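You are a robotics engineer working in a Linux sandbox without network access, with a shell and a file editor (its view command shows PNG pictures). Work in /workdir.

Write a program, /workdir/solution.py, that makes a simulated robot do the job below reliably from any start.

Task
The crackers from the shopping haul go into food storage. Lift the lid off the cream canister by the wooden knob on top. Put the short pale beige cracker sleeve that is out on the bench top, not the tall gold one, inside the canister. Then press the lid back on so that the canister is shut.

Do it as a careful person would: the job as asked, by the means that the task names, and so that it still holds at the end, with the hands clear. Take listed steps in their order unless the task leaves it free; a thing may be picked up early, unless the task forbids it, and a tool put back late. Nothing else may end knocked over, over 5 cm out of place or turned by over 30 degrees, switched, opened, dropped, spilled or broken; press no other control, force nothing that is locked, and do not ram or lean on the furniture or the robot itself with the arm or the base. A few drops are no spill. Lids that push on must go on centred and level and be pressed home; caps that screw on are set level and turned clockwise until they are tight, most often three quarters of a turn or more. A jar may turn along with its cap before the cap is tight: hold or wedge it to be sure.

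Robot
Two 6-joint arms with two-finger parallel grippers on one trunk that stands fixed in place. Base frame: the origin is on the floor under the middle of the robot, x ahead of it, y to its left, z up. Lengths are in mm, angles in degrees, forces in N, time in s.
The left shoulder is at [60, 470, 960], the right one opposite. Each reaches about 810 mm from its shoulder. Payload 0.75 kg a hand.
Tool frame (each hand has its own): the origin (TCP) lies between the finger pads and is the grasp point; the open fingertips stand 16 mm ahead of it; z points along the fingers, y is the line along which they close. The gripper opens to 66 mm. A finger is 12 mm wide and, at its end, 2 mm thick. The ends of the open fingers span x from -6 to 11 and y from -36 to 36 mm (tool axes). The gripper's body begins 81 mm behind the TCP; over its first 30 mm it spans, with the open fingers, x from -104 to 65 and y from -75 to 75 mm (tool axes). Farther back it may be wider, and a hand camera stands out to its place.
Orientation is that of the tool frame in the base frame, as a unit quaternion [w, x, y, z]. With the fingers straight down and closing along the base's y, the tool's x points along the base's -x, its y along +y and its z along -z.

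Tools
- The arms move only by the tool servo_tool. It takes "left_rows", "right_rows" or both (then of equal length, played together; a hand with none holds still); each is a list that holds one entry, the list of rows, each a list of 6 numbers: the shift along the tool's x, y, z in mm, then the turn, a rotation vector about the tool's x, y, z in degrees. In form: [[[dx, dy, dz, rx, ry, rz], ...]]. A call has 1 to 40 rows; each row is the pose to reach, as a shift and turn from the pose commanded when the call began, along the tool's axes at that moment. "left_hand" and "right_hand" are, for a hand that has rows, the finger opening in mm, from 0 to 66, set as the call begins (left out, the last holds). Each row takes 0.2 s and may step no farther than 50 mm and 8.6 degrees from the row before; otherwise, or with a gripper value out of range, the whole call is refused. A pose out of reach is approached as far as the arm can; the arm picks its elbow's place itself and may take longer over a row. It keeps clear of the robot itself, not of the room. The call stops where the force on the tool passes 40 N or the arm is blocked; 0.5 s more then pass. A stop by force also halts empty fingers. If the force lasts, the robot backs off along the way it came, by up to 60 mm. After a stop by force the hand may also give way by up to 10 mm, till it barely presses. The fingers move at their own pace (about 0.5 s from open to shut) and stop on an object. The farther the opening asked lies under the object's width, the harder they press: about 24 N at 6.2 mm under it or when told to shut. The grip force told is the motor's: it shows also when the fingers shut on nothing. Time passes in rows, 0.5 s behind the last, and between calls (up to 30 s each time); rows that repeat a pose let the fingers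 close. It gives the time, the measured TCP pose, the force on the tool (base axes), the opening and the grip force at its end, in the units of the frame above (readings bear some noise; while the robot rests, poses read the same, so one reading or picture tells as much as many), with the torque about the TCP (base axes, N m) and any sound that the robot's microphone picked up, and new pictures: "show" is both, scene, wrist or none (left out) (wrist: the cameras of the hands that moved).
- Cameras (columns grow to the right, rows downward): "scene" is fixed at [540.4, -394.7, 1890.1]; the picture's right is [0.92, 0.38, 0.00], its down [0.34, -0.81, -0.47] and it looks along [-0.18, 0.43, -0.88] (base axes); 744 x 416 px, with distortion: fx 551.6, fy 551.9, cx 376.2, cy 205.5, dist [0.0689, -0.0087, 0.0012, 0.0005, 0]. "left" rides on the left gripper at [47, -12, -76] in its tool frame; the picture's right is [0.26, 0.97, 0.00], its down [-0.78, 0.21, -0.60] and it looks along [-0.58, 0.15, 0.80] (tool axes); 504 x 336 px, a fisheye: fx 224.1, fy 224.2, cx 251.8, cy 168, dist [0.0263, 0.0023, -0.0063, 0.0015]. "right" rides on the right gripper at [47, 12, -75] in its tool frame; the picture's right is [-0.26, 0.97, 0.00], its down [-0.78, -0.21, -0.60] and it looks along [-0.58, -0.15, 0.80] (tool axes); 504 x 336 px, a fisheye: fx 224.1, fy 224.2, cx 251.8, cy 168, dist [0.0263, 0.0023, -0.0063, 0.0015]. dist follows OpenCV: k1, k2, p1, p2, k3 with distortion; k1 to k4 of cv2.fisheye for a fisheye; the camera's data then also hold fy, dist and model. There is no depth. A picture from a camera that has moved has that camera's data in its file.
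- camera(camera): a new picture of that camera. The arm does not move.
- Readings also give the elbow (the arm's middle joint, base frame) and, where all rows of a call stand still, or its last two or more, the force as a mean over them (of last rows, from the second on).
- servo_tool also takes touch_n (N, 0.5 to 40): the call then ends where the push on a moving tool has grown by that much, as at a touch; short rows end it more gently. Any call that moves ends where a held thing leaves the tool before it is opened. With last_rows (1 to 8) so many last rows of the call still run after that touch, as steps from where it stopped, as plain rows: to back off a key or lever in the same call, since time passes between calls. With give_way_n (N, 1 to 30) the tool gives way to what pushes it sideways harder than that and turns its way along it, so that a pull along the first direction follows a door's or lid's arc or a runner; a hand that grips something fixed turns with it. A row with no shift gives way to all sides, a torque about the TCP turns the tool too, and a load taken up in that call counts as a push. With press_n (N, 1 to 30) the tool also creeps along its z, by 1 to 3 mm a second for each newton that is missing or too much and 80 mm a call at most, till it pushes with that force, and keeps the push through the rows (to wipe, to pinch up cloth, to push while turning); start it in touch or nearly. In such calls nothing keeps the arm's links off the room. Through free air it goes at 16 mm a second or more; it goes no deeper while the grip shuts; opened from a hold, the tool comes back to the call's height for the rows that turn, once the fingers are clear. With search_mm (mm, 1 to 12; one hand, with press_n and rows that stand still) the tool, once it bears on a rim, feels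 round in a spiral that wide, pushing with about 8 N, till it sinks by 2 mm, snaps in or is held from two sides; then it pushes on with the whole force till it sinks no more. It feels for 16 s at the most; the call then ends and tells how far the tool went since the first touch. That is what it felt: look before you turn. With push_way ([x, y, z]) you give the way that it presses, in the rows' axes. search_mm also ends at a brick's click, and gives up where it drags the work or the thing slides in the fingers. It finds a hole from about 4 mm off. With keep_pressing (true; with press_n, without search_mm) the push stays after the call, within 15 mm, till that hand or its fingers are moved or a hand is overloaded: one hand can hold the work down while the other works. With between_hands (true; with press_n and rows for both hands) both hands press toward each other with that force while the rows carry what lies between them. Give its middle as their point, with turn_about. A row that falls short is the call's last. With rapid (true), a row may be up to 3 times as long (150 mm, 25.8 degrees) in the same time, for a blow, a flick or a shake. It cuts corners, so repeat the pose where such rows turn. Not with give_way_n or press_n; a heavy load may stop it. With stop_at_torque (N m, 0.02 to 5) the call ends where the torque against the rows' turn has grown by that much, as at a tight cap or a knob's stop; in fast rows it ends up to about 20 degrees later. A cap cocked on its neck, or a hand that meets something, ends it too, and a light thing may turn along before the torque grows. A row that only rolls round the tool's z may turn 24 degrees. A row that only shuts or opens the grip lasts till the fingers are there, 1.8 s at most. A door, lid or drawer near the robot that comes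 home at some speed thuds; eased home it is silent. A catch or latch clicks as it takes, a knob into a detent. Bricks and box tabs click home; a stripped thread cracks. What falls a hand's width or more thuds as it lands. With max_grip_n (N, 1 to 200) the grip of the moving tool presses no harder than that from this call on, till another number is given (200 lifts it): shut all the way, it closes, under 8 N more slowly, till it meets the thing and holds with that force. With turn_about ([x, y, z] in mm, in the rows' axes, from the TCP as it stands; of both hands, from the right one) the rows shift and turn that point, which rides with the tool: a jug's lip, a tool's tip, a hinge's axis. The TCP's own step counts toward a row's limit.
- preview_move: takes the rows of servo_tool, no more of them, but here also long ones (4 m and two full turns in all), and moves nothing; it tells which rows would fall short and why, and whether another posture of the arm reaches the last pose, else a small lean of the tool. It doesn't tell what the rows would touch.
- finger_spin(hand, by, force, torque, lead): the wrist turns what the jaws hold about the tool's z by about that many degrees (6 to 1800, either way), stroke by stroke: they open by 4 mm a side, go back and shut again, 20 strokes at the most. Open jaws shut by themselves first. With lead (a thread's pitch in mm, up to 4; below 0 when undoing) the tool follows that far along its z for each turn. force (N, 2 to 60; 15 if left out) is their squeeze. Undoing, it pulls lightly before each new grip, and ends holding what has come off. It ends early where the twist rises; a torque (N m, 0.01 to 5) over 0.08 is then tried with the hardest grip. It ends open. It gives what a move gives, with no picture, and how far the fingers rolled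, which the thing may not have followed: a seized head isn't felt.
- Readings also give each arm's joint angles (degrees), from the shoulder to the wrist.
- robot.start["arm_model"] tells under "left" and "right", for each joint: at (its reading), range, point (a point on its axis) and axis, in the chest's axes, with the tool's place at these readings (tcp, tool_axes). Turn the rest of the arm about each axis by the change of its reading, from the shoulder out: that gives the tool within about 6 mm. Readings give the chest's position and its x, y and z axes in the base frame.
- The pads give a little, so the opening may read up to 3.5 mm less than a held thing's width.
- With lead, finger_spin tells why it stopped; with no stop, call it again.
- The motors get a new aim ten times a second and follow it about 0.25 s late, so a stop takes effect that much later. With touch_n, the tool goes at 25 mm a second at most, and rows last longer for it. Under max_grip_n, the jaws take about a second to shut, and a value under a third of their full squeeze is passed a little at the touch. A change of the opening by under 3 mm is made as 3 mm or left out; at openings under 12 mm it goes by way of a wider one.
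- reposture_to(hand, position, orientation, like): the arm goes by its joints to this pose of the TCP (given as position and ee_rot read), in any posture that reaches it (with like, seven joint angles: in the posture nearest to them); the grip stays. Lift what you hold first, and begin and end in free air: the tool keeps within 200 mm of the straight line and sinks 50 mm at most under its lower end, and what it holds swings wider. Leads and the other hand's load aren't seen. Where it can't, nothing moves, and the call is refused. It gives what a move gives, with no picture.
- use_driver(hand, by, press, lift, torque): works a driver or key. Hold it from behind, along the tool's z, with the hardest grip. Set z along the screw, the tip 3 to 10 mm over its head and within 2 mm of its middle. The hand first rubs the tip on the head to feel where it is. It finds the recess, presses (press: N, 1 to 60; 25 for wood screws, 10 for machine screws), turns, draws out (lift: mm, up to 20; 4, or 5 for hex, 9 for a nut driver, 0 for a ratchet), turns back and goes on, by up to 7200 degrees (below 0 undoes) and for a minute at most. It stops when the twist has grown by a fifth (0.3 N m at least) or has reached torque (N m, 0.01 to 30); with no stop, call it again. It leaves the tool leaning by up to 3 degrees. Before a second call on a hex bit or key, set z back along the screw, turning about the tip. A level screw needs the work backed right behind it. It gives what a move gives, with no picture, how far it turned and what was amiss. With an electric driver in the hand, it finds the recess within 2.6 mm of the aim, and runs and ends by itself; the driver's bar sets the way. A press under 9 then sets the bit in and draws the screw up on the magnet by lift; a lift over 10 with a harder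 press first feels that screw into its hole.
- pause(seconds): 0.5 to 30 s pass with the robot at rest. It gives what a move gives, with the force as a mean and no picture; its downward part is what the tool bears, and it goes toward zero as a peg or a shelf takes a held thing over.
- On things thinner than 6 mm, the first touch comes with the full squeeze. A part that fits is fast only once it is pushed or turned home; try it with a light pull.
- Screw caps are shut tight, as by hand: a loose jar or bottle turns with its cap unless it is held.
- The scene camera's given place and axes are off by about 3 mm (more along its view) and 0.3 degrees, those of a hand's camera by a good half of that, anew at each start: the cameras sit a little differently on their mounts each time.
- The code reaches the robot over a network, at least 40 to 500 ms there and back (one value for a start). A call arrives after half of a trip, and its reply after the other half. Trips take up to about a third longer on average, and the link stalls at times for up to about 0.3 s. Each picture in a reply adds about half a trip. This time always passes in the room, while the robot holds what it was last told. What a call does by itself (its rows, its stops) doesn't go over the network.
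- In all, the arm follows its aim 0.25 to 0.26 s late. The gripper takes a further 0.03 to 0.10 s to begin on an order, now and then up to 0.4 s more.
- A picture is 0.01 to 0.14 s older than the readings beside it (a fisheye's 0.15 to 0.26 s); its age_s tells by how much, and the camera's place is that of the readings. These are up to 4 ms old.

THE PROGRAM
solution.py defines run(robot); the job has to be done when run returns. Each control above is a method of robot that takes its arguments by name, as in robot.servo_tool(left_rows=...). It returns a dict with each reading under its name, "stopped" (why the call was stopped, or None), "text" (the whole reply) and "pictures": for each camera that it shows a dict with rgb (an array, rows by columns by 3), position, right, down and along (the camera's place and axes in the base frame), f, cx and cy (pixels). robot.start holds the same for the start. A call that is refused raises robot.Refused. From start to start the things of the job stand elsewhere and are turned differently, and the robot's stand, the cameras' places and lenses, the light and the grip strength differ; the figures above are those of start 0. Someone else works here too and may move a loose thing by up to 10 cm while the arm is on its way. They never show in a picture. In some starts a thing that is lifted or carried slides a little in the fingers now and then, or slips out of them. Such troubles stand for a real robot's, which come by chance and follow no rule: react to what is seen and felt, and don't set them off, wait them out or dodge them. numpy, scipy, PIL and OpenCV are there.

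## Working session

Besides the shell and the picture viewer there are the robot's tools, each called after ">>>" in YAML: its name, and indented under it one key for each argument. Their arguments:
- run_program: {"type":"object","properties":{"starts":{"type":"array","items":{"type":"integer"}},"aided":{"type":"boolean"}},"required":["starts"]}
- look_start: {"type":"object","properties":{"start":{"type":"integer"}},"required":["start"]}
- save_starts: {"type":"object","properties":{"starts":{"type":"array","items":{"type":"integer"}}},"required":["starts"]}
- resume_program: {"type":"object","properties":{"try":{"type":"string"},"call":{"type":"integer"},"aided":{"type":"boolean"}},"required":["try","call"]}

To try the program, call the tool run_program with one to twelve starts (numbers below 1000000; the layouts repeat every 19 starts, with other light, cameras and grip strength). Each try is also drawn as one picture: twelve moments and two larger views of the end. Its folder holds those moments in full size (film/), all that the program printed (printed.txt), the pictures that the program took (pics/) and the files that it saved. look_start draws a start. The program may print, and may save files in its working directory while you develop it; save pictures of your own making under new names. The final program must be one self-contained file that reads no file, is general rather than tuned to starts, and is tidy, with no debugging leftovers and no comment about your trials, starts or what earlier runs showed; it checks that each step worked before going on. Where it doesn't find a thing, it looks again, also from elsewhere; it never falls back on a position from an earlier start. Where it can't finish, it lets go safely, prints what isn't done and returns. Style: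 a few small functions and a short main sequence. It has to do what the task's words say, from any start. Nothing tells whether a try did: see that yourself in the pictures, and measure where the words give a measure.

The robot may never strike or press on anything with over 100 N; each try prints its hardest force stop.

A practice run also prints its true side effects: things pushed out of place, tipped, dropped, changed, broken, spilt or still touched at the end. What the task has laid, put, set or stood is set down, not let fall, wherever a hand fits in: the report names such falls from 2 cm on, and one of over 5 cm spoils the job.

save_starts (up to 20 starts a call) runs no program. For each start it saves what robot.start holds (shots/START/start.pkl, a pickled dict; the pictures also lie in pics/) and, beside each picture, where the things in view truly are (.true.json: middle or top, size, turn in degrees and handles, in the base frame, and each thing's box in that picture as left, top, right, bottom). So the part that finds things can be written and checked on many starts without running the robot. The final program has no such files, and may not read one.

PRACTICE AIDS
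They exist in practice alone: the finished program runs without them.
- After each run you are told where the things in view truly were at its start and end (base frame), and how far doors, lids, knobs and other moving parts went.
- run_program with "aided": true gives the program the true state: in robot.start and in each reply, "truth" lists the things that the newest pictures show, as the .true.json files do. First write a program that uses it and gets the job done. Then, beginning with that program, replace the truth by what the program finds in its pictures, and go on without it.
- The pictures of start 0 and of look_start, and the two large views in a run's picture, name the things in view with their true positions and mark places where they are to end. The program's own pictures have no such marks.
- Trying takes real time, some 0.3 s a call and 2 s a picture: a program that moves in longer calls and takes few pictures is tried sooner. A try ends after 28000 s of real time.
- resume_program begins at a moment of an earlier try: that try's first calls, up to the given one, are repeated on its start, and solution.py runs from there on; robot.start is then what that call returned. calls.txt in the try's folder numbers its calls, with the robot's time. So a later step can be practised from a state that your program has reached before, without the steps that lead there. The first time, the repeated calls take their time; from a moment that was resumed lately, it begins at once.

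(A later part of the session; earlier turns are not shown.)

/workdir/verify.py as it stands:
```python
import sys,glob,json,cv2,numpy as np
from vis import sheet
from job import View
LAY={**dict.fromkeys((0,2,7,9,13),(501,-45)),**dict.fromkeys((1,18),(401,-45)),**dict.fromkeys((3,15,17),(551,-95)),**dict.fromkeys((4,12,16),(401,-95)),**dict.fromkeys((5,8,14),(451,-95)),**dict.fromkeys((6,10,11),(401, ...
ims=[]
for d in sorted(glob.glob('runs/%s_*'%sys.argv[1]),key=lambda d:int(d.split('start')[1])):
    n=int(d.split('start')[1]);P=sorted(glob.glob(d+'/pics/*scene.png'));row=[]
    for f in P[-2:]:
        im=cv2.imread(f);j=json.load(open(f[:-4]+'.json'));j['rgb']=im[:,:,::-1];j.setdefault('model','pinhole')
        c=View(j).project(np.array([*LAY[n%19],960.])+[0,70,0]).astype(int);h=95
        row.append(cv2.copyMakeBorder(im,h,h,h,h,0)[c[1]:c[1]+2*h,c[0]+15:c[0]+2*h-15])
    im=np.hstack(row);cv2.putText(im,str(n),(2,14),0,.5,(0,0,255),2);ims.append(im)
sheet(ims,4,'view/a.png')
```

>>> run_program:
  starts: [400,401,402,403,404,405,406,407,408,409,410,411]

```text
start 400: the program ran to its end; ended at 411 s after 170 calls; force stops 0; side effects: none; picture: runs/043_start400/film.png
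truly, at the start (base frame, mm): canister middle [401.0, -45.0, 927.0], turned -90.0 degrees; chicken cracker sleeve middle [381.0, 155.0, 920.0], turned -90.0 degrees; butter cracker sleeve middle [391.0, 325.0, 959.0], turned -90.0 degrees; large food tub lid middle [620.0, -410.0, 936.0], turned -87.0 degrees; flap middle [578.0, 757.0, 1072.0], turned to -0.0 degrees (shut 0.0, open 170.0); large food tub middle [620.0, -410.0, 899.0], turned -87.0 degrees; cash drawer middle [417.0, 520.0, 749.0], slid to 0.0 (shut 0.0, open 270.0); coin middle [570.0, 290.0, 861.0], turned 60.0 degrees; clip middle [612.0, -265.0, 928.0], turned to 0.0 degrees (shut 0.0, open 100.0); butter cracker box middle [578.0, 757.0, 966.0], turned 84.0 degrees
truly, at the end (base frame, mm): canister middle [404.0, -48.0, 927.0], turned -89.0 degrees; butter cracker sleeve middle [391.0, 325.0, 959.0], turned -90.0 degrees; lid middle [404.0, -48.0, 1003.0], turned -90.0 degrees; large food tub lid middle [620.0, -410.0, 936.0], turned -87.0 degrees; coin middle [570.0, 290.0, 861.0], turned 60.0 degrees; clip middle [612.0, -265.0, 928.0], turned to 0.0 degrees (shut 0.0, open 100.0)
truly, parts that move: flap turns from 0 (shut) to 170 (open) degrees: -0 at the start, -0 to -0 on the way, -0 at the end; cash drawer slides from 0 (shut) to 270 (open) mm: 0 at the start, 0 to 0 on the way, 0 at the end; clip turns from 0 (shut) to 100 (open) degrees: 0 at the start, 0 to 0 on the way, 0 at the end; bench scale tare button slides from 0 (shut) to 2 (open) mm: -0 at the start, -0 to -0 on the way, -0 at the end; ink pad lid turns from 0 (shut) to 180 (open) degrees: -0 at the start, -0 to -0 on the way, -0 at the end; print key slides from 0 (shut) to 3 (open) mm: -0 at the start,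 -0 to -0 on the way, -0 at the end; right bench cupboard door turns from 0 (shut) to 108 (open) degrees: 0 at the start, 0 to 0 on the way, 0 at the end; cash key slides from 0 (shut) to 3 (open) mm: -0 at the start, -0 to -0 on the way, -0 at the end

start 401: the program ran to its end; ended at 417 s after 165 calls; force stops 0; side effects: none; picture: runs/043_start401/film.png
truly, at the start (base frame, mm): canister middle [501.0, -45.0, 927.0], turned -90.0 degrees; chicken cracker sleeve middle [481.0, 155.0, 920.0], turned -90.0 degrees; lid middle [501.0, -45.0, 1003.0], turned -90.0 degrees; butter cracker sleeve middle [491.0, 325.0, 959.0], turned -90.0 degrees
truly, at the end (base frame, mm): canister middle [500.0, -43.0, 927.0], turned -90.0 degrees; butter cracker sleeve middle [491.0, 325.0, 959.0], turned -90.0 degrees; lid middle [500.0, -43.0, 1003.0], turned -92.0 degrees
truly, parts that move: clip turns from 0 (shut) to 100 (open) degrees: 0 at the start, 0 to 0 on the way, 0 at the end; bench scale tare button slides from 0 (shut) to 2 (open) mm: -0 at the start, -0 to -0 on the way, -0 at the end; ink pad lid turns from 0 (shut) to 180 (open) degrees: -0 at the start, -0 to -0 on the way, -0 at the end; right bench cupboard door turns from 0 (shut) to 108 (open) degrees: 0 at the start, 0 to 0 on the way, 0 at the end; cash key slides from 0 (shut) to 3 (open) mm: -0 at the start, -0 to -0 on the way, -0 at the end; total key slides from 0 (shut) to 3 (open) mm: -0 at the start, -0 to -0 on the way, -0 at the end; no sale key slides from 0 (shut) to 3 (open) mm: -0 at the start, -0 to -0 on the way, -0 at the end; clear key slides from 0 (shut) to 3 (open) mm: -0 at the start, -0 to -0 on the way, -0 at the end

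start 402: the program ran to its end; ended at 479 s after 175 calls; force stops 0; side effects: none; picture: runs/043_start402/film.png
truly, at the start (base frame, mm): canister middle [551.0, -95.0, 927.0], turned -90.0 degrees; chicken cracker sleeve middle [531.0, 105.0, 920.0], turned -90.0 degrees; lid middle [551.0, -95.0, 1003.0], turned -90.0 degrees; butter cracker sleeve middle [541.0, 275.0, 959.0], turned -90.0 degrees
truly, at the end (base frame, mm): canister middle [557.0, -94.0, 927.0], turned -90.0 degrees; butter cracker sleeve middle [541.0, 275.0, 959.0], turned -90.0 degrees; lid middle [557.0, -94.0, 1003.0], turned -93.0 degrees
truly, parts that move: clip turns from 0 (shut) to 100 (open) degrees: 0 at the start, 0 to 0 on the way, 0 at the end; bench scale tare button slides from 0 (shut) to 2 (open) mm: -0 at the start, -0 to -0 on the way, -0 at the end; ink pad lid turns from 0 (shut) to 180 (open) degrees: -0 at the start, -0 to -0 on the way, -0 at the end; print key slides from 0 (shut) to 3 (open) mm: -0 at the start, -0 to -0 on the way, -0 at the end; right bench cupboard door turns from 0 (shut) to 108 (open) degrees: 0 at the start, 0 to 0 on the way, 0 at the end; cash key slides from 0 (shut) to 3 (open) mm: -0 at the start, -0 to -0 on the way, -0 at the end; total key slides from 0 (shut) to 3 (open) mm: -0 at the start, -0 to -0 on the way, -0 at the end; no sale key slides from 0 (shut) to 3 (open) mm: -0 at the start, -0 to -0 on the way, -0 at the end

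start 403: the program ran to its end; ended at 499 s after 196 calls; force stops 0; side effects: none; picture: runs/043_start403/film.png
truly, at the start (base frame, mm): canister middle [401.0, -95.0, 927.0], turned -90.0 degrees; chicken cracker sleeve middle [381.0, 105.0, 920.0], turned -90.0 degrees; lid middle [401.0, -95.0, 1003.0], turned -90.0 degrees; butter cracker sleeve middle [391.0, 275.0, 959.0], turned -90.0 degrees; flap middle [578.0, 706.0, 1072.0], turned to -0.0 degrees (shut 0.0, open 170.0); butter cracker box middle [578.0, 706.0, 966.0], turned 84.0 degrees; flap middle [668.0, 677.0, 1050.0], turned to -0.0 degrees (shut 0.0, open 170.0); cash drawer middle [417.0, 470.0, 749.0], slid to 0.0 (shut 0.0, open 270.0); bench scale tare button middle [564.0, -255.0, 879.0], slid to -0.0 (shut 0.0, open 2.0)
truly, at the end (base frame, mm): canister middle [397.0, -91.0, 927.0], turned -91.0 degrees; butter cracker sleeve middle [391.0, 275.0, 959.0], turned -90.0 degrees; lid middle [397.0, -91.0, 1003.0], turned -86.0 degrees; clip middle [612.0, -315.0, 928.0], turned to 0.0 degrees (shut 0.0, open 100.0); large food tub lid middle [620.0, -460.0, 936.0], turned -87.0 degrees; bench scale tare button middle [564.0, -255.0, 879.0], slid to -0.0 (shut 0.0, open 2.0)
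truly, parts that move: flap turns from 0 (shut) to 170 (open) degrees: -0 at the start, -0 to -0 on the way, -0 at the end; flap turns from 0 (shut) to 170 (open) degrees: -0 at the start, -0 to -0 on the way, -0 at the end; cash drawer slides from 0 (shut) to 270 (open) mm: 0 at the start, 0 to 0 on the way, 0 at the end; bench scale tare button slides from 0 (shut) to 2 (open) mm: -0 at the start, -0 to -0 on the way, -0 at the end; flap turns from 0 (shut) to 170 (open) degrees: -0 at the start, -0 to -0 on the way, -0 at the end; clip turns from 0 (shut) to 100 (open) degrees: 0 at the start, 0 to 0 on the way, 0 at the end; ink pad lid turns from 0 (shut) to 180 (open) degrees: -0 at the start, -0 to -0 on the way, -0 at the end; right bench cupboard door turns from 0 (shut) to 108 (open) degrees: 0 at the start, 0 to 0 on the way, 0 at the end
Starting over: the right arm was stopped in row 7 (right hand): the held thing left the tool; the commanded pose is now the measured one

start 404: the program ran to its end; ended at 407 s after 171 calls; force stops 0; side effects: none; picture: runs/043_start404/film.png
truly, at the start (base frame, mm): canister middle [451.0, -95.0, 927.0], turned -90.0 degrees; chicken cracker sleeve middle [431.0, 105.0, 920.0], turned -90.0 degrees; lid middle [451.0, -95.0, 1003.0], turned -90.0 degrees; butter cracker sleeve middle [441.0, 275.0, 959.0], turned -90.0 degrees; flap middle [628.0, 707.0, 1072.0], turned to -0.0 degrees (shut 0.0, open 170.0)
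truly, at the end (base frame, mm): canister middle [450.0, -94.0, 927.0], turned -90.0 degrees; butter cracker sleeve middle [441.0, 275.0, 959.0], turned -90.0 degrees; lid middle [450.0, -94.0, 1003.0], turned -90.0 degrees
truly, parts that move: flap turns from 0 (shut) to 170 (open) degrees: -0 at the start, -0 to -0 on the way, -0 at the end; bench scale tare button slides from 0 (shut) to 2 (open) mm: -0 at the start, -0 to -0 on the way, -0 at the end; clip turns from 0 (shut) to 100 (open) degrees: 0 at the start, 0 to 0 on the way, 0 at the end; ink pad lid turns from 0 (shut) to 180 (open) degrees: -0 at the start, -0 to -0 on the way, -0 at the end; print key slides from 0 (shut) to 3 (open) mm: -0 at the start, -0 to -0 on the way, -0 at the end; right bench cupboard door turns from 0 (shut) to 108 (open) degrees: 0 at the start, 0 to 0 on the way, 0 at the end; cash key slides from 0 (shut) to 3 (open) mm: -0 at the start, -0 to -0 on the way, -0 at the end; total key slides from 0 (shut) to 3 (open) mm: -0 at the start, -0 to -0 on the way, -0 at the end

start 405: the program ran to its end; ended at 418 s after 164 calls; force stops 0; side effects: none; picture: runs/043_start405/film.png
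truly, at the start (base frame, mm): canister middle [401.0, -145.0, 927.0], turned -90.0 degrees; chicken cracker sleeve middle [381.0, 55.0, 920.0], turned -90.0 degrees; lid middle [401.0, -145.0, 1003.0], turned -90.0 degrees; butter cracker sleeve middle [391.0, 225.0, 959.0], turned -90.0 degrees; flap middle [578.0, 657.0, 1072.0], turned to -0.0 degrees (shut 0.0, open 170.0); butter cracker box middle [578.0, 657.0, 966.0], turned 84.0 degrees; flap middle [668.0, 627.0, 1050.0], turned to -0.0 degrees (shut 0.0, open 170.0); bench scale tare button middle [564.0, -305.0, 879.0], slid to -0.0 (shut 0.0, open 2.0); cash drawer middle [417.0, 420.0, 749.0], slid to 0.0 (shut 0.0, open 270.0); clip middle [612.0, -365.0, 928.0], turned to 0.0 degrees (shut 0.0, open 100.0)
truly, at the end (base frame, mm): canister middle [398.0, -142.0, 927.0], turned -90.0 degrees; butter cracker sleeve middle [391.0, 225.0, 959.0], turned -90.0 degrees; lid middle [398.0, -142.0, 1003.0], turned -88.0 degrees; clip middle [612.0, -365.0, 928.0], turned to 0.0 degrees (shut 0.0, open 100.0); flap middle [578.0, 657.0, 1072.0], turned to -0.0 degrees (shut 0.0, open 170.0); bench scale tare button middle [564.0, -305.0, 879.0], slid to -0.0 (shut 0.0, open 2.0); large food tub lid middle [620.0, -510.0, 936.0], turned -87.0 degrees
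truly, parts that move: flap turns from 0 (shut) to 170 (open) degrees: -0 at the start, -0 to -0 on the way, -0 at the end; flap turns from 0 (shut) to 170 (open) degrees: -0 at the start, -0 to -0 on the way, -0 at the end; bench scale tare button slides from 0 (shut) to 2 (open) mm: -0 at the start, -0 to -0 on the way, -0 at the end; cash drawer slides from 0 (shut) to 270 (open) mm: 0 at the start, 0 to 0 on the way, 0 at the end; clip turns from 0 (shut) to 100 (open) degrees: 0 at the start, 0 to 0 on the way, 0 at the end; flap turns from 0 (shut) to 170 (open) degrees: -0 at the start, -0 to -0 on the way, -0 at the end; ink pad lid turns from 0 (shut) to 180 (open) degrees: -0 at the start, -0 to -0 on the way, -0 at the end; right bench cupboard door turns from 0 (shut) to 108 (open) degrees: 0 at the start, 0 to 0 on the way, 0 at the end

start 406: the program ran to its end; ended at 440 s after 176 calls; force stops 0; side effects: none; picture: runs/043_start406/film.png
truly, at the start (base frame, mm): canister middle [501.0, -45.0, 927.0], turned -90.0 degrees; chicken cracker sleeve middle [481.0, 155.0, 920.0], turned -90.0 degrees; lid middle [501.0, -45.0, 1003.0], turned -90.0 degrees; butter cracker sleeve middle [491.0, 325.0, 959.0], turned -90.0 degrees
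truly, at the end (base frame, mm): canister middle [504.0, -45.0, 927.0], turned -91.0 degrees; butter cracker sleeve middle [491.0, 325.0, 959.0], turned -90.0 degrees; lid middle [504.0, -45.0, 1003.0], turned -95.0 degrees
truly, parts that move: bench scale tare button slides from 0 (shut) to 2 (open) mm: -0 at the start, -0 to -0 on the way, -0 at the end; clip turns from 0 (shut) to 100 (open) degrees: 0 at the start, 0 to 0 on the way, 0 at the end; ink pad lid turns from 0 (shut) to 180 (open) degrees: -0 at the start, -0 to -0 on the way, -0 at the end; print key slides from 0 (shut) to 3 (open) mm: -0 at the start, -0 to -0 on the way, -0 at the end; right bench cupboard door turns from 0 (shut) to 108 (open) degrees: 0 at the start, 0 to 0 on the way, 0 at the end; cash key slides from 0 (shut) to 3 (open) mm: -0 at the start, -0 to -0 on the way, -0 at the end; total key slides from 0 (shut) to 3 (open) mm: -0 at the start, -0 to -0 on the way, -0 at the end; no sale key slides from 0 (shut) to 3 (open) mm: -0 at the start, -0 to -0 on the way, -0 at the end

start 407: the program ran to its end; ended at 448 s after 170 calls; force stops 0; side effects: none; picture: runs/043_start407/film.png
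truly, at the start (base frame, mm): canister middle [451.0, -95.0, 927.0], turned -90.0 degrees; chicken cracker sleeve middle [431.0, 105.0, 920.0], turned -90.0 degrees; lid middle [451.0, -95.0, 1003.0], turned -90.0 degrees; butter cracker sleeve middle [441.0, 275.0, 959.0], turned -90.0 degrees; flap middle [628.0, 706.0, 1072.0], turned to -0.0 degrees (shut 0.0, open 170.0)
truly, at the end (base frame, mm): canister middle [450.0, -96.0, 927.0], turned -90.0 degrees; butter cracker sleeve middle [441.0, 275.0, 959.0], turned -90.0 degrees; lid middle [450.0, -96.0, 1003.0], turned -90.0 degrees
truly, parts that move: flap turns from 0 (shut) to 170 (open) degrees: -0 at the start, -0 to -0 on the way, -0 at the end; clip turns from 0 (shut) to 100 (open) degrees: 0 at the start, 0 to 0 on the way, 0 at the end; ink pad lid turns from 0 (shut) to 180 (open) degrees: -0 at the start, -0 to -0 on the way, -0 at the end; print key slides from 0 (shut) to 3 (open) mm: -0 at the start, -0 to -0 on the way, -0 at the end; bench scale tare button slides from 0 (shut) to 2 (open) mm: -0 at the start, -0 to -0 on the way, -0 at the end; right bench cupboard door turns from 0 (shut) to 108 (open) degrees: 0 at the start, 0 to 0 on the way, 0 at the end; cash key slides from 0 (shut) to 3 (open) mm: -0 at the start, -0 to -0 on the way, -0 at the end; total key slides from 0 (shut) to 3 (open) mm: -0 at the start, -0 to -0 on the way, -0 at the end

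start 408: the program ran to its end; ended at 453 s after 166 calls; force stops 0; side effects: none; picture: runs/043_start408/film.png
truly, at the start (base frame, mm): canister middle [501.0, -45.0, 927.0], turned -90.0 degrees; chicken cracker sleeve middle [481.0, 155.0, 920.0], turned -90.0 degrees; lid middle [501.0, -45.0, 1003.0], turned -90.0 degrees; butter cracker sleeve middle [491.0, 325.0, 959.0], turned -90.0 degrees
truly, at the end (base frame, mm): canister middle [500.0, -43.0, 927.0], turned -91.0 degrees; butter cracker sleeve middle [491.0, 325.0, 959.0], turned -90.0 degrees; lid middle [500.0, -43.0, 1003.0], turned -91.0 degrees
truly, parts that move: clip turns from 0 (shut) to 100 (open) degrees: 0 at the start, 0 to 0 on the way, 0 at the end; ink pad lid turns from 0 (shut) to 180 (open) degrees: -0 at the start, -0 to -0 on the way, -0 at the end; bench scale tare button slides from 0 (shut) to 2 (open) mm: -0 at the start, -0 to -0 on the way, -0 at the end; print key slides from 0 (shut) to 3 (open) mm: -0 at the start, -0 to -0 on the way, -0 at the end; right bench cupboard door turns from 0 (shut) to 108 (open) degrees: 0 at the start, 0 to 0 on the way, 0 at the end; cash key slides from 0 (shut) to 3 (open) mm: -0 at the start, -0 to -0 on the way, -0 at the end; total key slides from 0 (shut) to 3 (open) mm: -0 at the start, -0 to -0 on the way, -0 at the end; no sale key slides from 0 (shut) to 3 (open) mm: -0 at the start, -0 to -0 on the way, -0 at the end

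start 409: the program ran to its end; ended at 407 s after 161 calls; force stops 0; side effects: none; picture: runs/043_start409/film.png
truly, at the start (base frame, mm): canister middle [401.0, -145.0, 927.0], turned -90.0 degrees; chicken cracker sleeve middle [381.0, 55.0, 920.0], turned -90.0 degrees; lid middle [401.0, -145.0, 1003.0], turned -90.0 degrees; butter cracker sleeve middle [391.0, 225.0, 959.0], turned -90.0 degrees; flap middle [578.0, 657.0, 1072.0], turned to -0.0 degrees (shut 0.0, open 170.0); butter cracker box middle [578.0, 657.0, 966.0], turned 84.0 degrees; bench scale tare button middle [564.0, -305.0, 879.0], slid to -0.0 (shut 0.0, open 2.0); flap middle [668.0, 627.0, 1050.0], turned to -0.0 degrees (shut 0.0, open 170.0); clip middle [612.0, -365.0, 928.0], turned to 0.0 degrees (shut 0.0, open 100.0); cash drawer middle [417.0, 420.0, 749.0], slid to 0.0 (shut 0.0, open 270.0)
truly, at the end (base frame, mm): canister middle [401.0, -143.0, 927.0], turned -90.0 degrees; butter cracker sleeve middle [391.0, 225.0, 959.0], turned -90.0 degrees; lid middle [401.0, -143.0, 1003.0], turned -90.0 degrees; flap middle [578.0, 657.0, 1072.0], turned to -0.0 degrees (shut 0.0, open 170.0); clip middle [612.0, -365.0, 928.0], turned to 0.0 degrees (shut 0.0, open 100.0); bench scale tare button middle [564.0, -305.0, 879.0], slid to -0.0 (shut 0.0, open 2.0); large food tub lid middle [620.0, -510.0, 936.0], turned -87.0 degrees
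truly, parts that move: flap turns from 0 (shut) to 170 (open) degrees: -0 at the start, -0 to -0 on the way, -0 at the end; bench scale tare button slides from 0 (shut) to 2 (open) mm: -0 at the start, -0 to -0 on the way, -0 at the end; flap turns from 0 (shut) to 170 (open) degrees: -0 at the start, -0 to -0 on the way, -0 at the end; clip turns from 0 (shut) to 100 (open) degrees: 0 at the start, 0 to 0 on the way, 0 at the end; cash drawer slides from 0 (shut) to 270 (open) mm: 0 at the start, 0 to 0 on the way, 0 at the end; flap turns from 0 (shut) to 170 (open) degrees: -0 at the start, -0 to -0 on the way, -0 at the end; ink pad lid turns from 0 (shut) to 180 (open) degrees: -0 at the start, -0 to -0 on the way, -0 at the end; right bench cupboard door turns from 0 (shut) to 108 (open) degrees: 0 at the start, 0 to 0 on the way, 0 at the end

start 410: the program ran to its end; ended at 392 s after 160 calls; force stops 0; side effects: none; picture: runs/043_start410/film.png
truly, at the start (base frame, mm): canister middle [401.0, -145.0, 927.0], turned -90.0 degrees; chicken cracker sleeve middle [381.0, 55.0, 920.0], turned -90.0 degrees; lid middle [401.0, -145.0, 1003.0], turned -90.0 degrees; butter cracker sleeve middle [391.0, 225.0, 959.0], turned -90.0 degrees; flap middle [578.0, 657.0, 1072.0], turned to -0.0 degrees (shut 0.0, open 170.0); butter cracker box middle [578.0, 657.0, 966.0], turned 84.0 degrees; flap middle [668.0, 627.0, 1050.0], turned to -0.0 degrees (shut 0.0, open 170.0); bench scale tare button middle [564.0, -305.0, 879.0], slid to -0.0 (shut 0.0, open 2.0); clip middle [612.0, -365.0, 928.0], turned to 0.0 degrees (shut 0.0, open 100.0); cash drawer middle [417.0, 420.0, 749.0], slid to 0.0 (shut 0.0, open 270.0)
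truly, at the end (base frame, mm): canister middle [402.0, -150.0, 927.0], turned -90.0 degrees; butter cracker sleeve middle [391.0, 225.0, 959.0], turned -90.0 degrees; lid middle [402.0, -150.0, 1003.0], turned -92.0 degrees; flap middle [578.0, 657.0, 1072.0], turned to -0.0 degrees (shut 0.0, open 170.0); clip middle [612.0, -365.0, 928.0], turned to 0.0 degrees (shut 0.0, open 100.0); bench scale tare button middle [564.0, -305.0, 879.0], slid to -0.0 (shut 0.0, open 2.0); large food tub lid middle [620.0, -510.0, 936.0], turned -87.0 degrees
truly, parts that move: flap turns from 0 (shut) to 170 (open) degrees: -0 at the start, -0 to -0 on the way, -0 at the end; flap turns from 0 (shut) to 170 (open) degrees: -0 at the start, -0 to -0 on the way, -0 at the end; bench scale tare button slides from 0 (shut) to 2 (open) mm: -0 at the start, -0 to -0 on the way, -0 at the end; clip turns from 0 (shut) to 100 (open) degrees: 0 at the start, 0 to 0 on the way, 0 at the end; cash drawer slides from 0 (shut) to 270 (open) mm: 0 at the start, 0 to 0 on the way, 0 at the end; flap turns from 0 (shut) to 170 (open) degrees: -0 at the start, -0 to -0 on the way, -0 at the end; ink pad lid turns from 0 (shut) to 180 (open) degrees: -0 at the start, -0 to -0 on the way, -0 at the end; right bench cupboard door turns from 0 (shut) to 108 (open) degrees: 0 at the start, 0 to 0 on the way, 0 at the end

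start 411: the program ran to its end; ended at 434 s after 171 calls; force stops 0; side effects: none; picture: runs/043_start411/film.png
truly, at the start (base frame, mm): canister middle [401.0, -95.0, 927.0], turned -90.0 degrees; chicken cracker sleeve middle [381.0, 105.0, 920.0], turned -90.0 degrees; lid middle [401.0, -95.0, 1003.0], turned -90.0 degrees; butter cracker sleeve middle [391.0, 275.0, 959.0], turned -90.0 degrees; flap middle [578.0, 707.0, 1072.0], turned to -0.0 degrees (shut 0.0, open 170.0); butter cracker box middle [578.0, 707.0, 966.0], turned 84.0 degrees; flap middle [668.0, 677.0, 1050.0], turned to -0.0 degrees (shut 0.0, open 170.0); cash drawer middle [417.0, 470.0, 749.0], slid to 0.0 (shut 0.0, open 270.0)
truly, at the end (base frame, mm): canister middle [403.0, -90.0, 927.0], turned -89.0 degrees; butter cracker sleeve middle [391.0, 275.0, 959.0], turned -90.0 degrees; lid middle [403.0, -90.0, 1003.0], turned -91.0 degrees; clip middle [612.0, -315.0, 928.0], turned to 0.0 degrees (shut 0.0, open 100.0); large food tub lid middle [620.0, -460.0, 936.0], turned -87.0 degrees; bench scale tare button middle [564.0, -255.0, 879.0], slid to -0.0 (shut 0.0, open 2.0); flap middle [578.0, 707.0, 1072.0], turned to -0.0 degrees (shut 0.0, open 170.0); coin middle [570.0, 240.0, 861.0], turned 60.0 degrees
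truly, parts that move: flap turns from 0 (shut) to 170 (open) degrees: -0 at the start, -0 to -0 on the way, -0 at the end; flap turns from 0 (shut) to 170 (open) degrees: -0 at the start, -0 to -0 on the way, -0 at the end; cash drawer slides from 0 (shut) to 270 (open) mm: 0 at the start, 0 to 0 on the way, 0 at the end; flap turns from 0 (shut) to 170 (open) degrees: -0 at the start, -0 to -0 on the way, -0 at the end; bench scale tare button slides from 0 (shut) to 2 (open) mm: -0 at the start, -0 to -0 on the way, -0 at the end; clip turns from 0 (shut) to 100 (open) degrees: 0 at the start, 0 to 0 on the way, 0 at the end; ink pad lid turns from 0 (shut) to 180 (open) degrees: -0 at the start, -0 to -0 on the way, -0 at the end; print key slides from 0 (shut) to 3 (open) mm: -0 at the start, -0 to -0 on the way, -0 at the end
```

```bash
cd /workdir && python verify.py 043 && cmp solution.py runs/043_start400/solution.py && echo same
```

```text
same
```

View /workdir/view/a.png

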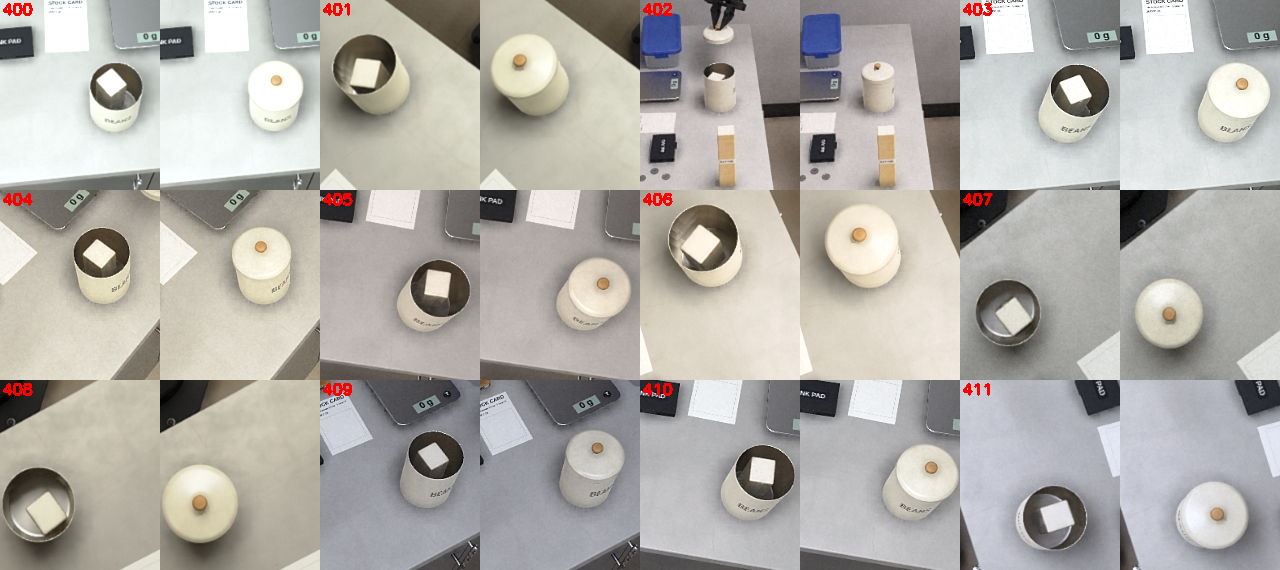

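```bash
cd /workdir; cmp solution.py job_v10.py && echo same; wc solution.py; python3 -m py_compile solution.py && echo compiles; grep -n "open(\|pickle\|np.load\|imread\|imwrite\|truth" solution.py; ls -d tries/* runs/* 2>/dev/null | tail -5; ls | head -80
```

```text
same
  955  5777 46570 solution.py
compiles
runs/043_start407
runs/043_start408
runs/043_start409
runs/043_start410
runs/043_start411
__pycache__
an_f3.py
an_fric.py
an_fric2.py
an_pose.py
an_pose2.py
arm.py
calib.py
col.pkl
core.py
dev.py
devrun.py
dv.py
e1.py
e2.py
e3.py
ed.py
entrylog.py
exp1.py
exp2.py
exp3.py
exp4.py
eyes.pkl
fake.py
frc.py
fric.npy
griplog.py
hold.pkl
hold3.pkl
job.py
job_v1.py
job_v10.py
job_v2.py
job_v3.py
job_v4.py
job_v5.py
job_v6.py
job_v7.py
job_v8.py
job_v9.py
kin.py
kin2.py
mov.py
pics
pics.py
rank.pkl
runs
seatlog.py
see.py
shots
slvlog.py
solution.py
spy.py
start0
stub_dev.py
stub_fake.py
summ.py
surv1.pkl
surv2.pkl
t_117.py
t_a.py
t_col.py
t_colplot.py
t_colr.py
t_edge.py
t_false.py
t_false2.py
t_find.py
t_fr.py
t_fr2.py
t_free.py
t_g.py
t_glare.py
t_glare2.py
t_hold.py
t_hold2.py
t_hold3.py
t_map.py
t_mask.py
t_moved.py
```

```bash
cd /workdir; sed -n 1,400p solution.py
```

```text
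"""Takes the lid off the canister, stands the short cracker sleeve inside and presses the lid back on.

Things are found by fitting their outlines to the pictures, and each grip and each placement is steered by the
hand's own camera. Every step begins with a look at the bench, and is repeated till that look shows it done.
Lengths are in mm, angles in degrees, in the robot's base frame.
"""
import re
from dataclasses import dataclass, field, replace
from itertools import product

import cv2
import numpy as np
from scipy.spatial.transform import Rotation

UP = np.array([0.0, 0.0, 1.0])
BENCH = 860.0      # height of the bench top
REACH = 245, 715   # the strip of it, ahead of the robot, that the hands can work on
HIGH = 1130.0      # from this height on, an empty hand is clear of the things
RIM = 135.0        # the canister's height
SEATED = 121.0     # the lid's lower edge over the canister's foot, when shut
SAG = 0.7          # how far the lid's weight draws the hand back
OPEN = 66          # the fingers' full opening
KNOB_IN_HAND = np.array([2.5, 0, 8])      # where the pads hold it best, in the tool frame


class Setback(Exception):
    """A step did not work: back off, look again and start it over."""


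# ---------------------------------------------------------------- geometry and shapes

def unit(v):
    return v / np.linalg.norm(v, axis=-1, keepdims=True)


def turn(degrees):
    return Rotation.from_rotvec(degrees, degrees=True).as_matrix()


def rotvec(matrix):
    return Rotation.from_matrix(matrix).as_rotvec(degrees=True)


def heading(degrees):
    return turn(UP * degrees)[:, 0]


def bearing(v):
    return np.degrees(np.arctan2(v[1], v[0]))


def apart(a, b):
    """Distance as seen from above."""
    return np.linalg.norm((a - b)[..., :2], axis=-1)


def at_height(pos, z):
    return np.array([pos[0], pos[1], z])


def plane(centre, half, cell):
    """A level square grid of points."""
    x, y = np.meshgrid(*[np.arange(-half, half + 1, cell)] * 2, indexing="ij")
    return centre + np.dstack([x, y, 0 * x])


def between(start, end, count):
    """Poses on the straight way from one pose (position, rotation) to another."""
    share = np.arange(1, count + 1)[:, None] / count
    return start[0] + share * (end[0] - start[0]), turn(share * rotvec(end[1] @ start[1].T)) @ start[1]


def lathe(*rings):
    """The corners of a round body, from (radius, height) pairs."""
    a = (np.arange(48) + 0.5) * np.pi / 24
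    return np.vstack([np.c_[r * np.cos(a), r * np.sin(a), np.full(48, z)] for r, z in rings])


@dataclass(frozen=True)
class Shape:
    """What a thing looks like. The origin is under its middle. Shapes of one name are equal."""
    name: str
    radius: float = field(compare=False)
    height: float = field(compare=False)
    top: np.ndarray = field(compare=False)      # the border of its top face
    parts: list = field(compare=False)          # (convex body, outline points, height up to which they count)
    yaws: range = range(1)                      # the turns about the vertical that look different


def box_shape(name, length, width, height):
    """An upright box with rounded corners."""
    ring = lathe((3, 0))
    foot = ring + np.sign(ring) * [length / 2 - 3, width / 2 - 3, 0]
    top = foot + UP * height
    parts = [(np.vstack([foot, top]), 80, np.inf), (top, 50, np.inf)]
    return Shape(name, np.hypot(length, width) / 2, height, top, parts, range(0, 180, 10))


KNOB = lathe((6.4, 33.5), (9.6, 35.9), (10.45, 38.8), (9.6, 41.7), (6.4, 44.1))
CAP = lathe((55.7, 0), (55.7, 14.5), (54.7, 17), (51, 20.3), (8, 23))
BODY = lathe((51, 0), (53, 2.5), (53, RIM))
MOUTH = lathe((51.7, RIM))
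LID = Shape("lid", 56, 44, lathe((55.3, 15)), [(CAP, 80, np.inf), (KNOB, 30, np.inf)])
SEATED_LID = replace(LID, parts=[(np.vstack([CAP, BODY - UP * SEATED]), 100, np.inf), LID.parts[1]])
CANISTER = Shape("canister", 56, RIM, MOUTH, [(BODY, 60, RIM - 15), (MOUTH, 80, np.inf)])
SLEEVE = box_shape("short sleeve", 47.3, 43.3, 118.5)
STOWED = replace(SLEEVE, parts=SLEEVE.parts[1:])      # in the canister or the fingers only its top shows
TALL = box_shape("tall sleeve", 45.6, 36.2, 197.5)


@dataclass
class Thing:
    """A shape at a pose."""
    shape: Shape
    pos: np.ndarray
    rot: np.ndarray = field(default_factory=lambda: np.eye(3))
    score: float = 0.0        # the share of its visible outline that lay on edges
    seen: float = 0.0         # the share of its outline that was visible

    def place(self, points):
        return points @ self.rot.T + self.pos

    def turned(self, rot, pivot):
        return replace(self, pos=pivot + rot @ (self.pos - pivot), rot=rot @ self.rot)

    def righting(self):
        """The rotation that would stand it upright."""
        return turn(np.degrees(np.cross(self.rot[:, 2], UP)))

    def merit(self):
        return self.score * self.seen ** 0.15


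# ---------------------------------------------------------------- seeing

def sample(image, uv):
    """An image's values at pixel places."""
    flat = uv.reshape(-1, uv.shape[-2], 2).astype(np.float32)
    return cv2.remap(image, flat, None, cv2.INTER_LINEAR).reshape(uv.shape[:-1] + image.shape[2:])


class View:
    """A picture with its camera. clear marks the pixels that can show the bench or things."""

    def __init__(self, pic):
        self.pic = pic
        self.eye = np.array(pic["position"], float)
        self.axes = np.array([pic["right"], pic["down"], pic["along"]], float)
        rgb = pic["rgb"].astype(np.float32)
        self.lab = cv2.cvtColor(cv2.GaussianBlur(rgb / 255, (0, 0), 0.9), cv2.COLOR_RGB2Lab)
        self.white = np.percentile(self.lab[..., 0], 90)
        self.glare = np.clip(cv2.GaussianBlur(rgb.min(2), (0, 0), 1.2) - 249, 0, 2) / 2
        whitened = self.lab + self.glare[..., None] * ([99.5, 0, 0] - self.lab)
        self.tone = whitened.astype(np.float32) * np.float32([0.4, 1.3, 1.0])
        self.clear = np.ones(self.lab.shape[:2], np.float32)
        self.on_hand = pic["model"] == "fisheye"

    def project(self, points):
        c = (points - self.eye) @ self.axes.T
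        k, r = self.pic["dist"], np.hypot(c[..., 0], c[..., 1]) + 1e-9
        if self.on_hand:
            t = np.minimum(np.arctan2(r, c[..., 2]), 1.6)
            xy = c[..., :2] * (t * np.polyval([k[3], k[2], k[1], k[0], 1], t * t) / r)[..., None]
        else:
            x, y = c[..., 0] / c[..., 2], c[..., 1] / c[..., 2]
            s = x * x + y * y
            g = np.polyval([k[4], k[1], k[0], 1], np.minimum(s, 1.5))
            xy = np.stack([x * g + 2 * k[2] * x * y + k[3] * (s + 2 * x * x),
                           y * g + 2 * k[3] * x * y + k[2] * (s + 2 * y * y)], -1)
        return xy * [self.pic["f"], self.pic["fy"]] + [self.pic["cx"], self.pic["cy"]]

    def shows(self, uv):
        return sample(self.clear, uv) > 0.99

    def light(self, points):
        """The lightness at these points, as a share of that of the picture's bright parts."""
        return np.median(sample(self.lab, self.project(points))[:, 0]) / self.white

    def yellow(self, points):
        """How yellow it is at these points, whether in light or in shade."""
        light, _, yellow = np.median(sample(self.lab, self.project(points)), axis=0)
        return 100 * yellow / (light + 16)


def outline(body, eye, count):
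    """Evenly spread points, with tangents, on a convex body's outline as seen from eye."""
    rays = body - eye
    ahead = unit(rays.mean(0))
    flat = (rays @ np.linalg.svd(ahead[None])[2][1:].T) / (rays @ ahead)[:, None]
    ring = cv2.convexHull(flat.astype(np.float32), returnPoints=False).ravel()
    ring = np.r_[ring, ring[0]]
    run = np.r_[0, np.cumsum(np.linalg.norm(np.diff(flat[ring], axis=0), axis=1))]
    at = (np.arange(count) + np.array([[0.5], [0.7], [0.3]])) * run[-1] / count
    points, after, before = np.stack([np.interp(at, run, body[ring, i]) for i in range(3)], -1)
    return points, unit(after - before)


def trace(view, thing):
    """The outline points and tangents of all parts of a thing."""
    traced = []
    for body, count, limit in thing.shape.parts:
        points, tangents = outline(thing.place(body), view.eye, count)
        traced.append(np.hstack([points, tangents])[(points - thing.pos) @ thing.rot[:, 2] < limit])
    return np.hsplit(np.vstack(traced), 2)


def edges(view, points, tangents, reach):
    """For each outline point: the way across it, how far off an edge lies, how clear that is, and if it shows."""
    uv = view.project(points)
    normal = unit((view.project(points + 0.1 * tangents) - uv)[:, ::-1] * [1, -1] + 1e-12)
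    steps = np.arange(-reach - 1, reach + 1.01, 0.5)
    line = uv[:, None] + steps[:, None] * normal[:, None]
    profile = sample(view.tone, line)
    usable = view.shows(line)
    slope = np.linalg.norm(profile[:, 2:] - profile[:, :-2], axis=2) * usable[:, 2:] * usable[:, :-2]
    peak = (slope[:, 1:-1] >= slope[:, 2:]) & (slope[:, 1:-1] >= slope[:, :-2])
    merit = peak * slope[:, 1:-1] / (slope[:, 1:-1] + 1.0) * (1 - 0.5 * (steps[2:-2] / reach) ** 2)
    best = merit.argmax(1)
    a, b, c = (slope[np.arange(len(uv)), best + i] for i in range(3))
    miss = np.clip(steps[best + 2] + 0.25 * (c - a) / np.maximum(2 * b - a - c, 1e-6), -reach, reach)
    seen = usable[:, np.abs(steps) <= 1.5].all(1) & (sample(view.glare, line).min(1) < 0.5)
    strength = np.clip((b - 0.25) / 0.5, 0, 1) * (merit.max(1) > 0) * (np.minimum(a, c) > 0) * seen
    return normal, miss, strength, seen


def fit(view, thing, rise, tilt, reaches=(12, 8, 6, 4, 3, 2, 2)):
    """Moves a thing till its outline lies on the picture's edges. rise and tilt say how freely."""
    slack = [10, 10, rise, tilt, tilt, 10 if len(thing.shape.yaws) > 1 else 0.01]
    moved, prior = np.zeros(6), np.diag(1 / np.square(slack))
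    for reach in reaches:
        points, tangents = trace(view, thing)
        normal, miss, strength, seen = edges(view, points, tangents, reach)
        pivot = points.mean(0)
        shifts = [axis + 0 * points for axis in np.eye(3)]
        motions = np.array(shifts + [np.cross(np.radians(axis), points - pivot) for axis in np.eye(3)])
        slopes = ((view.project(points + 0.1 * motions) - view.project(points)) * normal).sum(2).T * 10
        step = np.zeros(6)
        for width in (1.0, 0.6, 0.35, 0.25):
            weighed = slopes.T * strength / (1 + ((miss - slopes @ step) / (width * reach)) ** 2) ** 2
            step = np.linalg.solve(weighed @ slopes + prior, weighed @ miss - prior @ moved)
        on_edge = np.abs(miss - slopes @ step) < max(1, 170 / np.linalg.norm(pivot - view.eye))
        score = (strength * on_edge).sum() / max(seen.sum(), 1)
        thing, moved = thing.turned(turn(step[3:]), pivot), moved + step
        thing = replace(thing, pos=thing.pos + step[:3], score=score, seen=seen.mean())
    return thing


def guesses(view, shape, centre, half, count):
    """Poses around centre, at its height, where the picture has edges like the shape's top face."""
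    cell, pad = 3, 24
    grid = plane(centre, half + cell * pad, cell)
    uv = view.project(grid + UP * shape.top[0, 2])
    dx, dy = np.gradient(sample(view.tone, uv), axis=(0, 1))
    clear = cv2.erode(sample(view.clear, uv), np.ones((3, 3)))
    slopes = [np.linalg.norm(dx * np.cos(a) + dy * np.sin(a), axis=2) * clear for a in np.arange(12) * np.pi / 12]
    ridges = [(slopes[i] - slopes[i - 6]) / (slopes[i] + 1.0) for i in range(12)]
    size, votes = len(grid) - 2 * pad, []
    for yaw in shape.yaws:
        points, tangents = outline(shape.top @ turn(UP * yaw).T, UP * 1e4, 32)
        ways = np.round(bearing(tangents.T) / 15 + 6).astype(int) % 12
        cells = np.round(points / cell).astype(int) + pad
        votes.append(sum(ridges[way][i:i + size, j:j + size] for way, (i, j, _) in zip(ways, cells)))
    best, yaws = np.max(votes, axis=0), np.argmax(votes, axis=0)
    peaks = np.argwhere((best == cv2.dilate(best, np.ones((7, 7)))) & (best > 3))
    peaks = sorted(peaks, key=lambda peak: -best[tuple(peak)])
    return [Thing(shape, grid[i + pad, j + pad], turn(UP * (shape.yaws[yaws[i, j]] + quarter)))
            for i, j in peaks[:count] for quarter in shape.yaws[::9]]


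def convincing(view, thing):
    """Enough of the outline fits, and the colours are right."""
    if thing.seen < 0.25:
        return False
    if thing.shape == LID:
        knob, cap = thing.place(lathe((4, 42))), thing.place(CAP * [0.7, 0.7, 1])
        return thing.score > 0.6 and view.yellow(knob) > view.yellow(cap) + 14
    if thing.shape is CANISTER:
        return thing.score > 0.65 and view.light(thing.place(lathe((46, RIM)))) < 0.72
    top = thing.place(thing.shape.top * [0.6, 0.6, 1])
    top_shows = thing.shape is TALL or view.shows(view.project(top)).mean() > 0.6
    return thing.score > 0.7 and top_shows and view.light(top) > 0.56


def wrapped(view, thing):
    """A sleeve's top is white, and its wrapper is yellower than the bench right down to its foot."""
    eye = (view.eye - thing.pos) @ thing.rot
    way = np.eye(3)[np.abs(eye[:2]).argmax()] * np.sign(eye)
    face = lathe((13, 0))[::6] * (1 - np.abs(way)) + way * thing.shape.top.max(0)
    top, around = thing.place(thing.shape.top * [0.6, 0.6, 1]), thing.place(lathe((70, 0)))
    if abs(view.yellow(top) - view.yellow(around)) > 8:
        return False
    if eye @ way - face[0] @ way < 0.15 * eye[2]:      # seen from right above, no side shows
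        return view.light(top) > view.light(around)
    return view.yellow(thing.place(face + UP * 30)) > view.yellow(thing.place(face + way * 10)) + 4


def find(view, shape, centre, half):
    """Where a picture shows a thing of this shape, standing at the height of centre."""
    for guess in guesses(view, shape, centre, half, 30 if len(shape.yaws) > 1 else 10):
        thing = fit(view, guess, 8, 4, (8, 6, 4, 3, 2, 2)) if view.on_hand else fit(view, guess, 3, 0.3, (4, 3, 2, 2))
        if thing.seen > 0.4 + 0.3 * view.on_hand and convincing(view, thing):
            yield thing


def recognise(view):
    """Whatever in a picture looks like a thing of the job."""
    for shape, lift in ((SEATED_LID, SEATED), (LID, 0), (CANISTER, 0), (SLEEVE, 0), (TALL, 0)):
        things = list(find(view, shape, np.array([np.mean(REACH), 0, BENCH + lift]), 500))
        if shape is CANISTER:
            things += [sleeve for canister in things for sleeve in find(view, STOWED, canister.pos + UP * 4, 24)]
            things = [thing for thing in things if thing.score > 0.82]
        elif len(shape.yaws) > 1:
            things = [sleeve for sleeve in things if wrapped(view, sleeve)]
        for thing in things:
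            thing = thing.turned(thing.righting(), view.eye)
            if abs(thing.pos[2] - BENCH - lift) < 30 and REACH[0] < thing.pos[0] < REACH[1]:
                yield replace(thing, pos=at_height(thing.pos, BENCH + lift), score=thing.score - 0.1 * view.on_hand)


def sort_out(looks, expected, missed):
    """The best-backed sighting of each thing, from one list of sightings per picture; a place holds one thing."""
    def backed(thing):
        def among(things):
            return any(other.shape is thing.shape and apart(other.pos, thing.pos) < 35 for other in things)

        backing = 0.1 * sum(map(among, looks + [expected])) - 0.4 * among(missed)
        return replace(thing, score=thing.merit() + backing + 0.2 * (thing.shape in (LID, CANISTER)))

    things = {}
    for thing in sorted(map(backed, sum(looks, [])), key=lambda thing: -thing.score):
        met = [other.shape for other in things.values()
               if apart(thing.pos, other.pos) < 0.8 * (thing.shape.radius + other.shape.radius) + 15]
        if met == ([CANISTER] if thing.shape is STOWED else []):
            things.setdefault(thing.shape, thing)
    if LID in things and things[LID].shape is SEATED_LID:
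        things[CANISTER] = replace(things[LID], shape=CANISTER, pos=things[LID].pos - UP * SEATED)
    return things


def clutter(view, spots, radius):
    """For each spot on the bench: how far from plain it looks within radius."""
    patch = plane(np.zeros(3), radius, 5).reshape(-1, 3)
    uv = view.project(spots[:, None] + patch[apart(patch, 0) < radius])
    tones = sample(view.tone, uv)
    spread = np.percentile(np.linalg.norm(tones - np.median(tones, axis=1, keepdims=True), axis=2), 95, axis=1)
    return np.where(view.shows(uv).all(1), np.minimum(spread, 15), 15)


# ---------------------------------------------------------------- moving

LIMITS = np.array([[-120, 120], [-60, 72], [24, 150], [-120, 120], [12, 116], [-168, 168]])      # joints' safe ranges
ROW_STEPS = np.array([3.4, 3.4, 5.4, 8, 8, 8])      # what each joint alone may turn in one row


def hand_rot(azimuth, lean):
    """The hand leaning from straight down towards azimuth, its camera on top and looking down."""
    side = heading(azimuth - 90)
    ahead = turn(side * lean) @ -UP
    return np.column_stack([np.cross(side, ahead), side, ahead])


def leeway(joints):
    """Degrees left to the nearest joint limit."""
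    return min((joints - LIMITS[:, 0]).min(), (LIMITS[:, 1] - joints).min())


class Arm:
    """pos is the TCP as read; rot is its orientation, corrected by twist from what the hand's camera saw."""

    def __init__(self, robot, side):
        self.robot, self.side = robot, side
        model = robot.start["arm_model"][side]
        corners = np.array([model["point"][1], model["point"][3], model["point"][5], model["tcp"]])
        self.shoulder = corners[0] + robot.start["chest position"]
        self.links = np.linalg.norm(np.diff(corners, axis=0), axis=1)
        self.twist, self.learnt = np.eye(3), np.zeros((2, 6))
        self.blind, self.sounds = {}, []
        self.held, self.trail = None, []
        self.read(robot.start)
        self.aim = self.q

    def forward(self, q):
        """The hand's pose at these joint angles."""
        upper = Rotation.from_euler("ZY", q[..., :2], degrees=True)
        fore = Rotation.from_euler("ZY", q[..., :2] + q[..., 2:3] * [0, 1], degrees=True)
        hand = fore * Rotation.from_euler("ZYZ", q[..., 3:], degrees=True)
        links = [link.apply(UP * length) for link, length in zip((upper, fore, hand), self.links)]
        return self.shoulder + sum(links), hand.as_matrix()

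    def inverse(self, pos, rot):
        """Joint angles with the elbow up; out of reach, the elbow comes out straight."""
        a, b, c = self.links
        wrist = pos - c * rot[..., 2] - self.shoulder
        far = np.linalg.norm(wrist, axis=-1)
        bend = np.arccos(np.clip((far * far - a * a - b * b) / (2 * a * b), -1, 1))
        yaw = np.arctan2(wrist[..., 1], wrist[..., 0])
        pitch = np.arccos(wrist[..., 2] / far) - np.arctan2(b * np.sin(bend), a + b * np.cos(bend))
        m = Rotation.from_euler("ZY", np.stack([yaw, pitch + bend], -1)).inv().as_matrix() @ rot
        twist, roll = np.arctan2(m[..., 1, 2], m[..., 0, 2]), np.arctan2(m[..., 2, 1], -m[..., 2, 0])
        return np.degrees(np.stack([yaw, pitch, bend, twist, np.arccos(m[..., 2, 2].clip(-1, 1)), roll], -1))
```

```bash
cd /workdir; for d in runs/043_start4*; do echo "== $d"; cat $d/printed.txt 2>/dev/null | head -8; done; ls runs/043_start403; grep -n -i "left the tool\|thud" runs/043_start4*/calls.txt | head
```

```text
== runs/043_start400
== runs/043_start401
== runs/043_start402
== runs/043_start403
Starting over: the right arm was stopped in row 7 (right hand): the held thing left the tool; the commanded pose is now the measured one
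== runs/043_start404
== runs/043_start405
== runs/043_start406
== runs/043_start407
== runs/043_start408
== runs/043_start409
== runs/043_start410
== runs/043_start411
calls.txt
film
film.png
pics
printed.txt
solution.py
```

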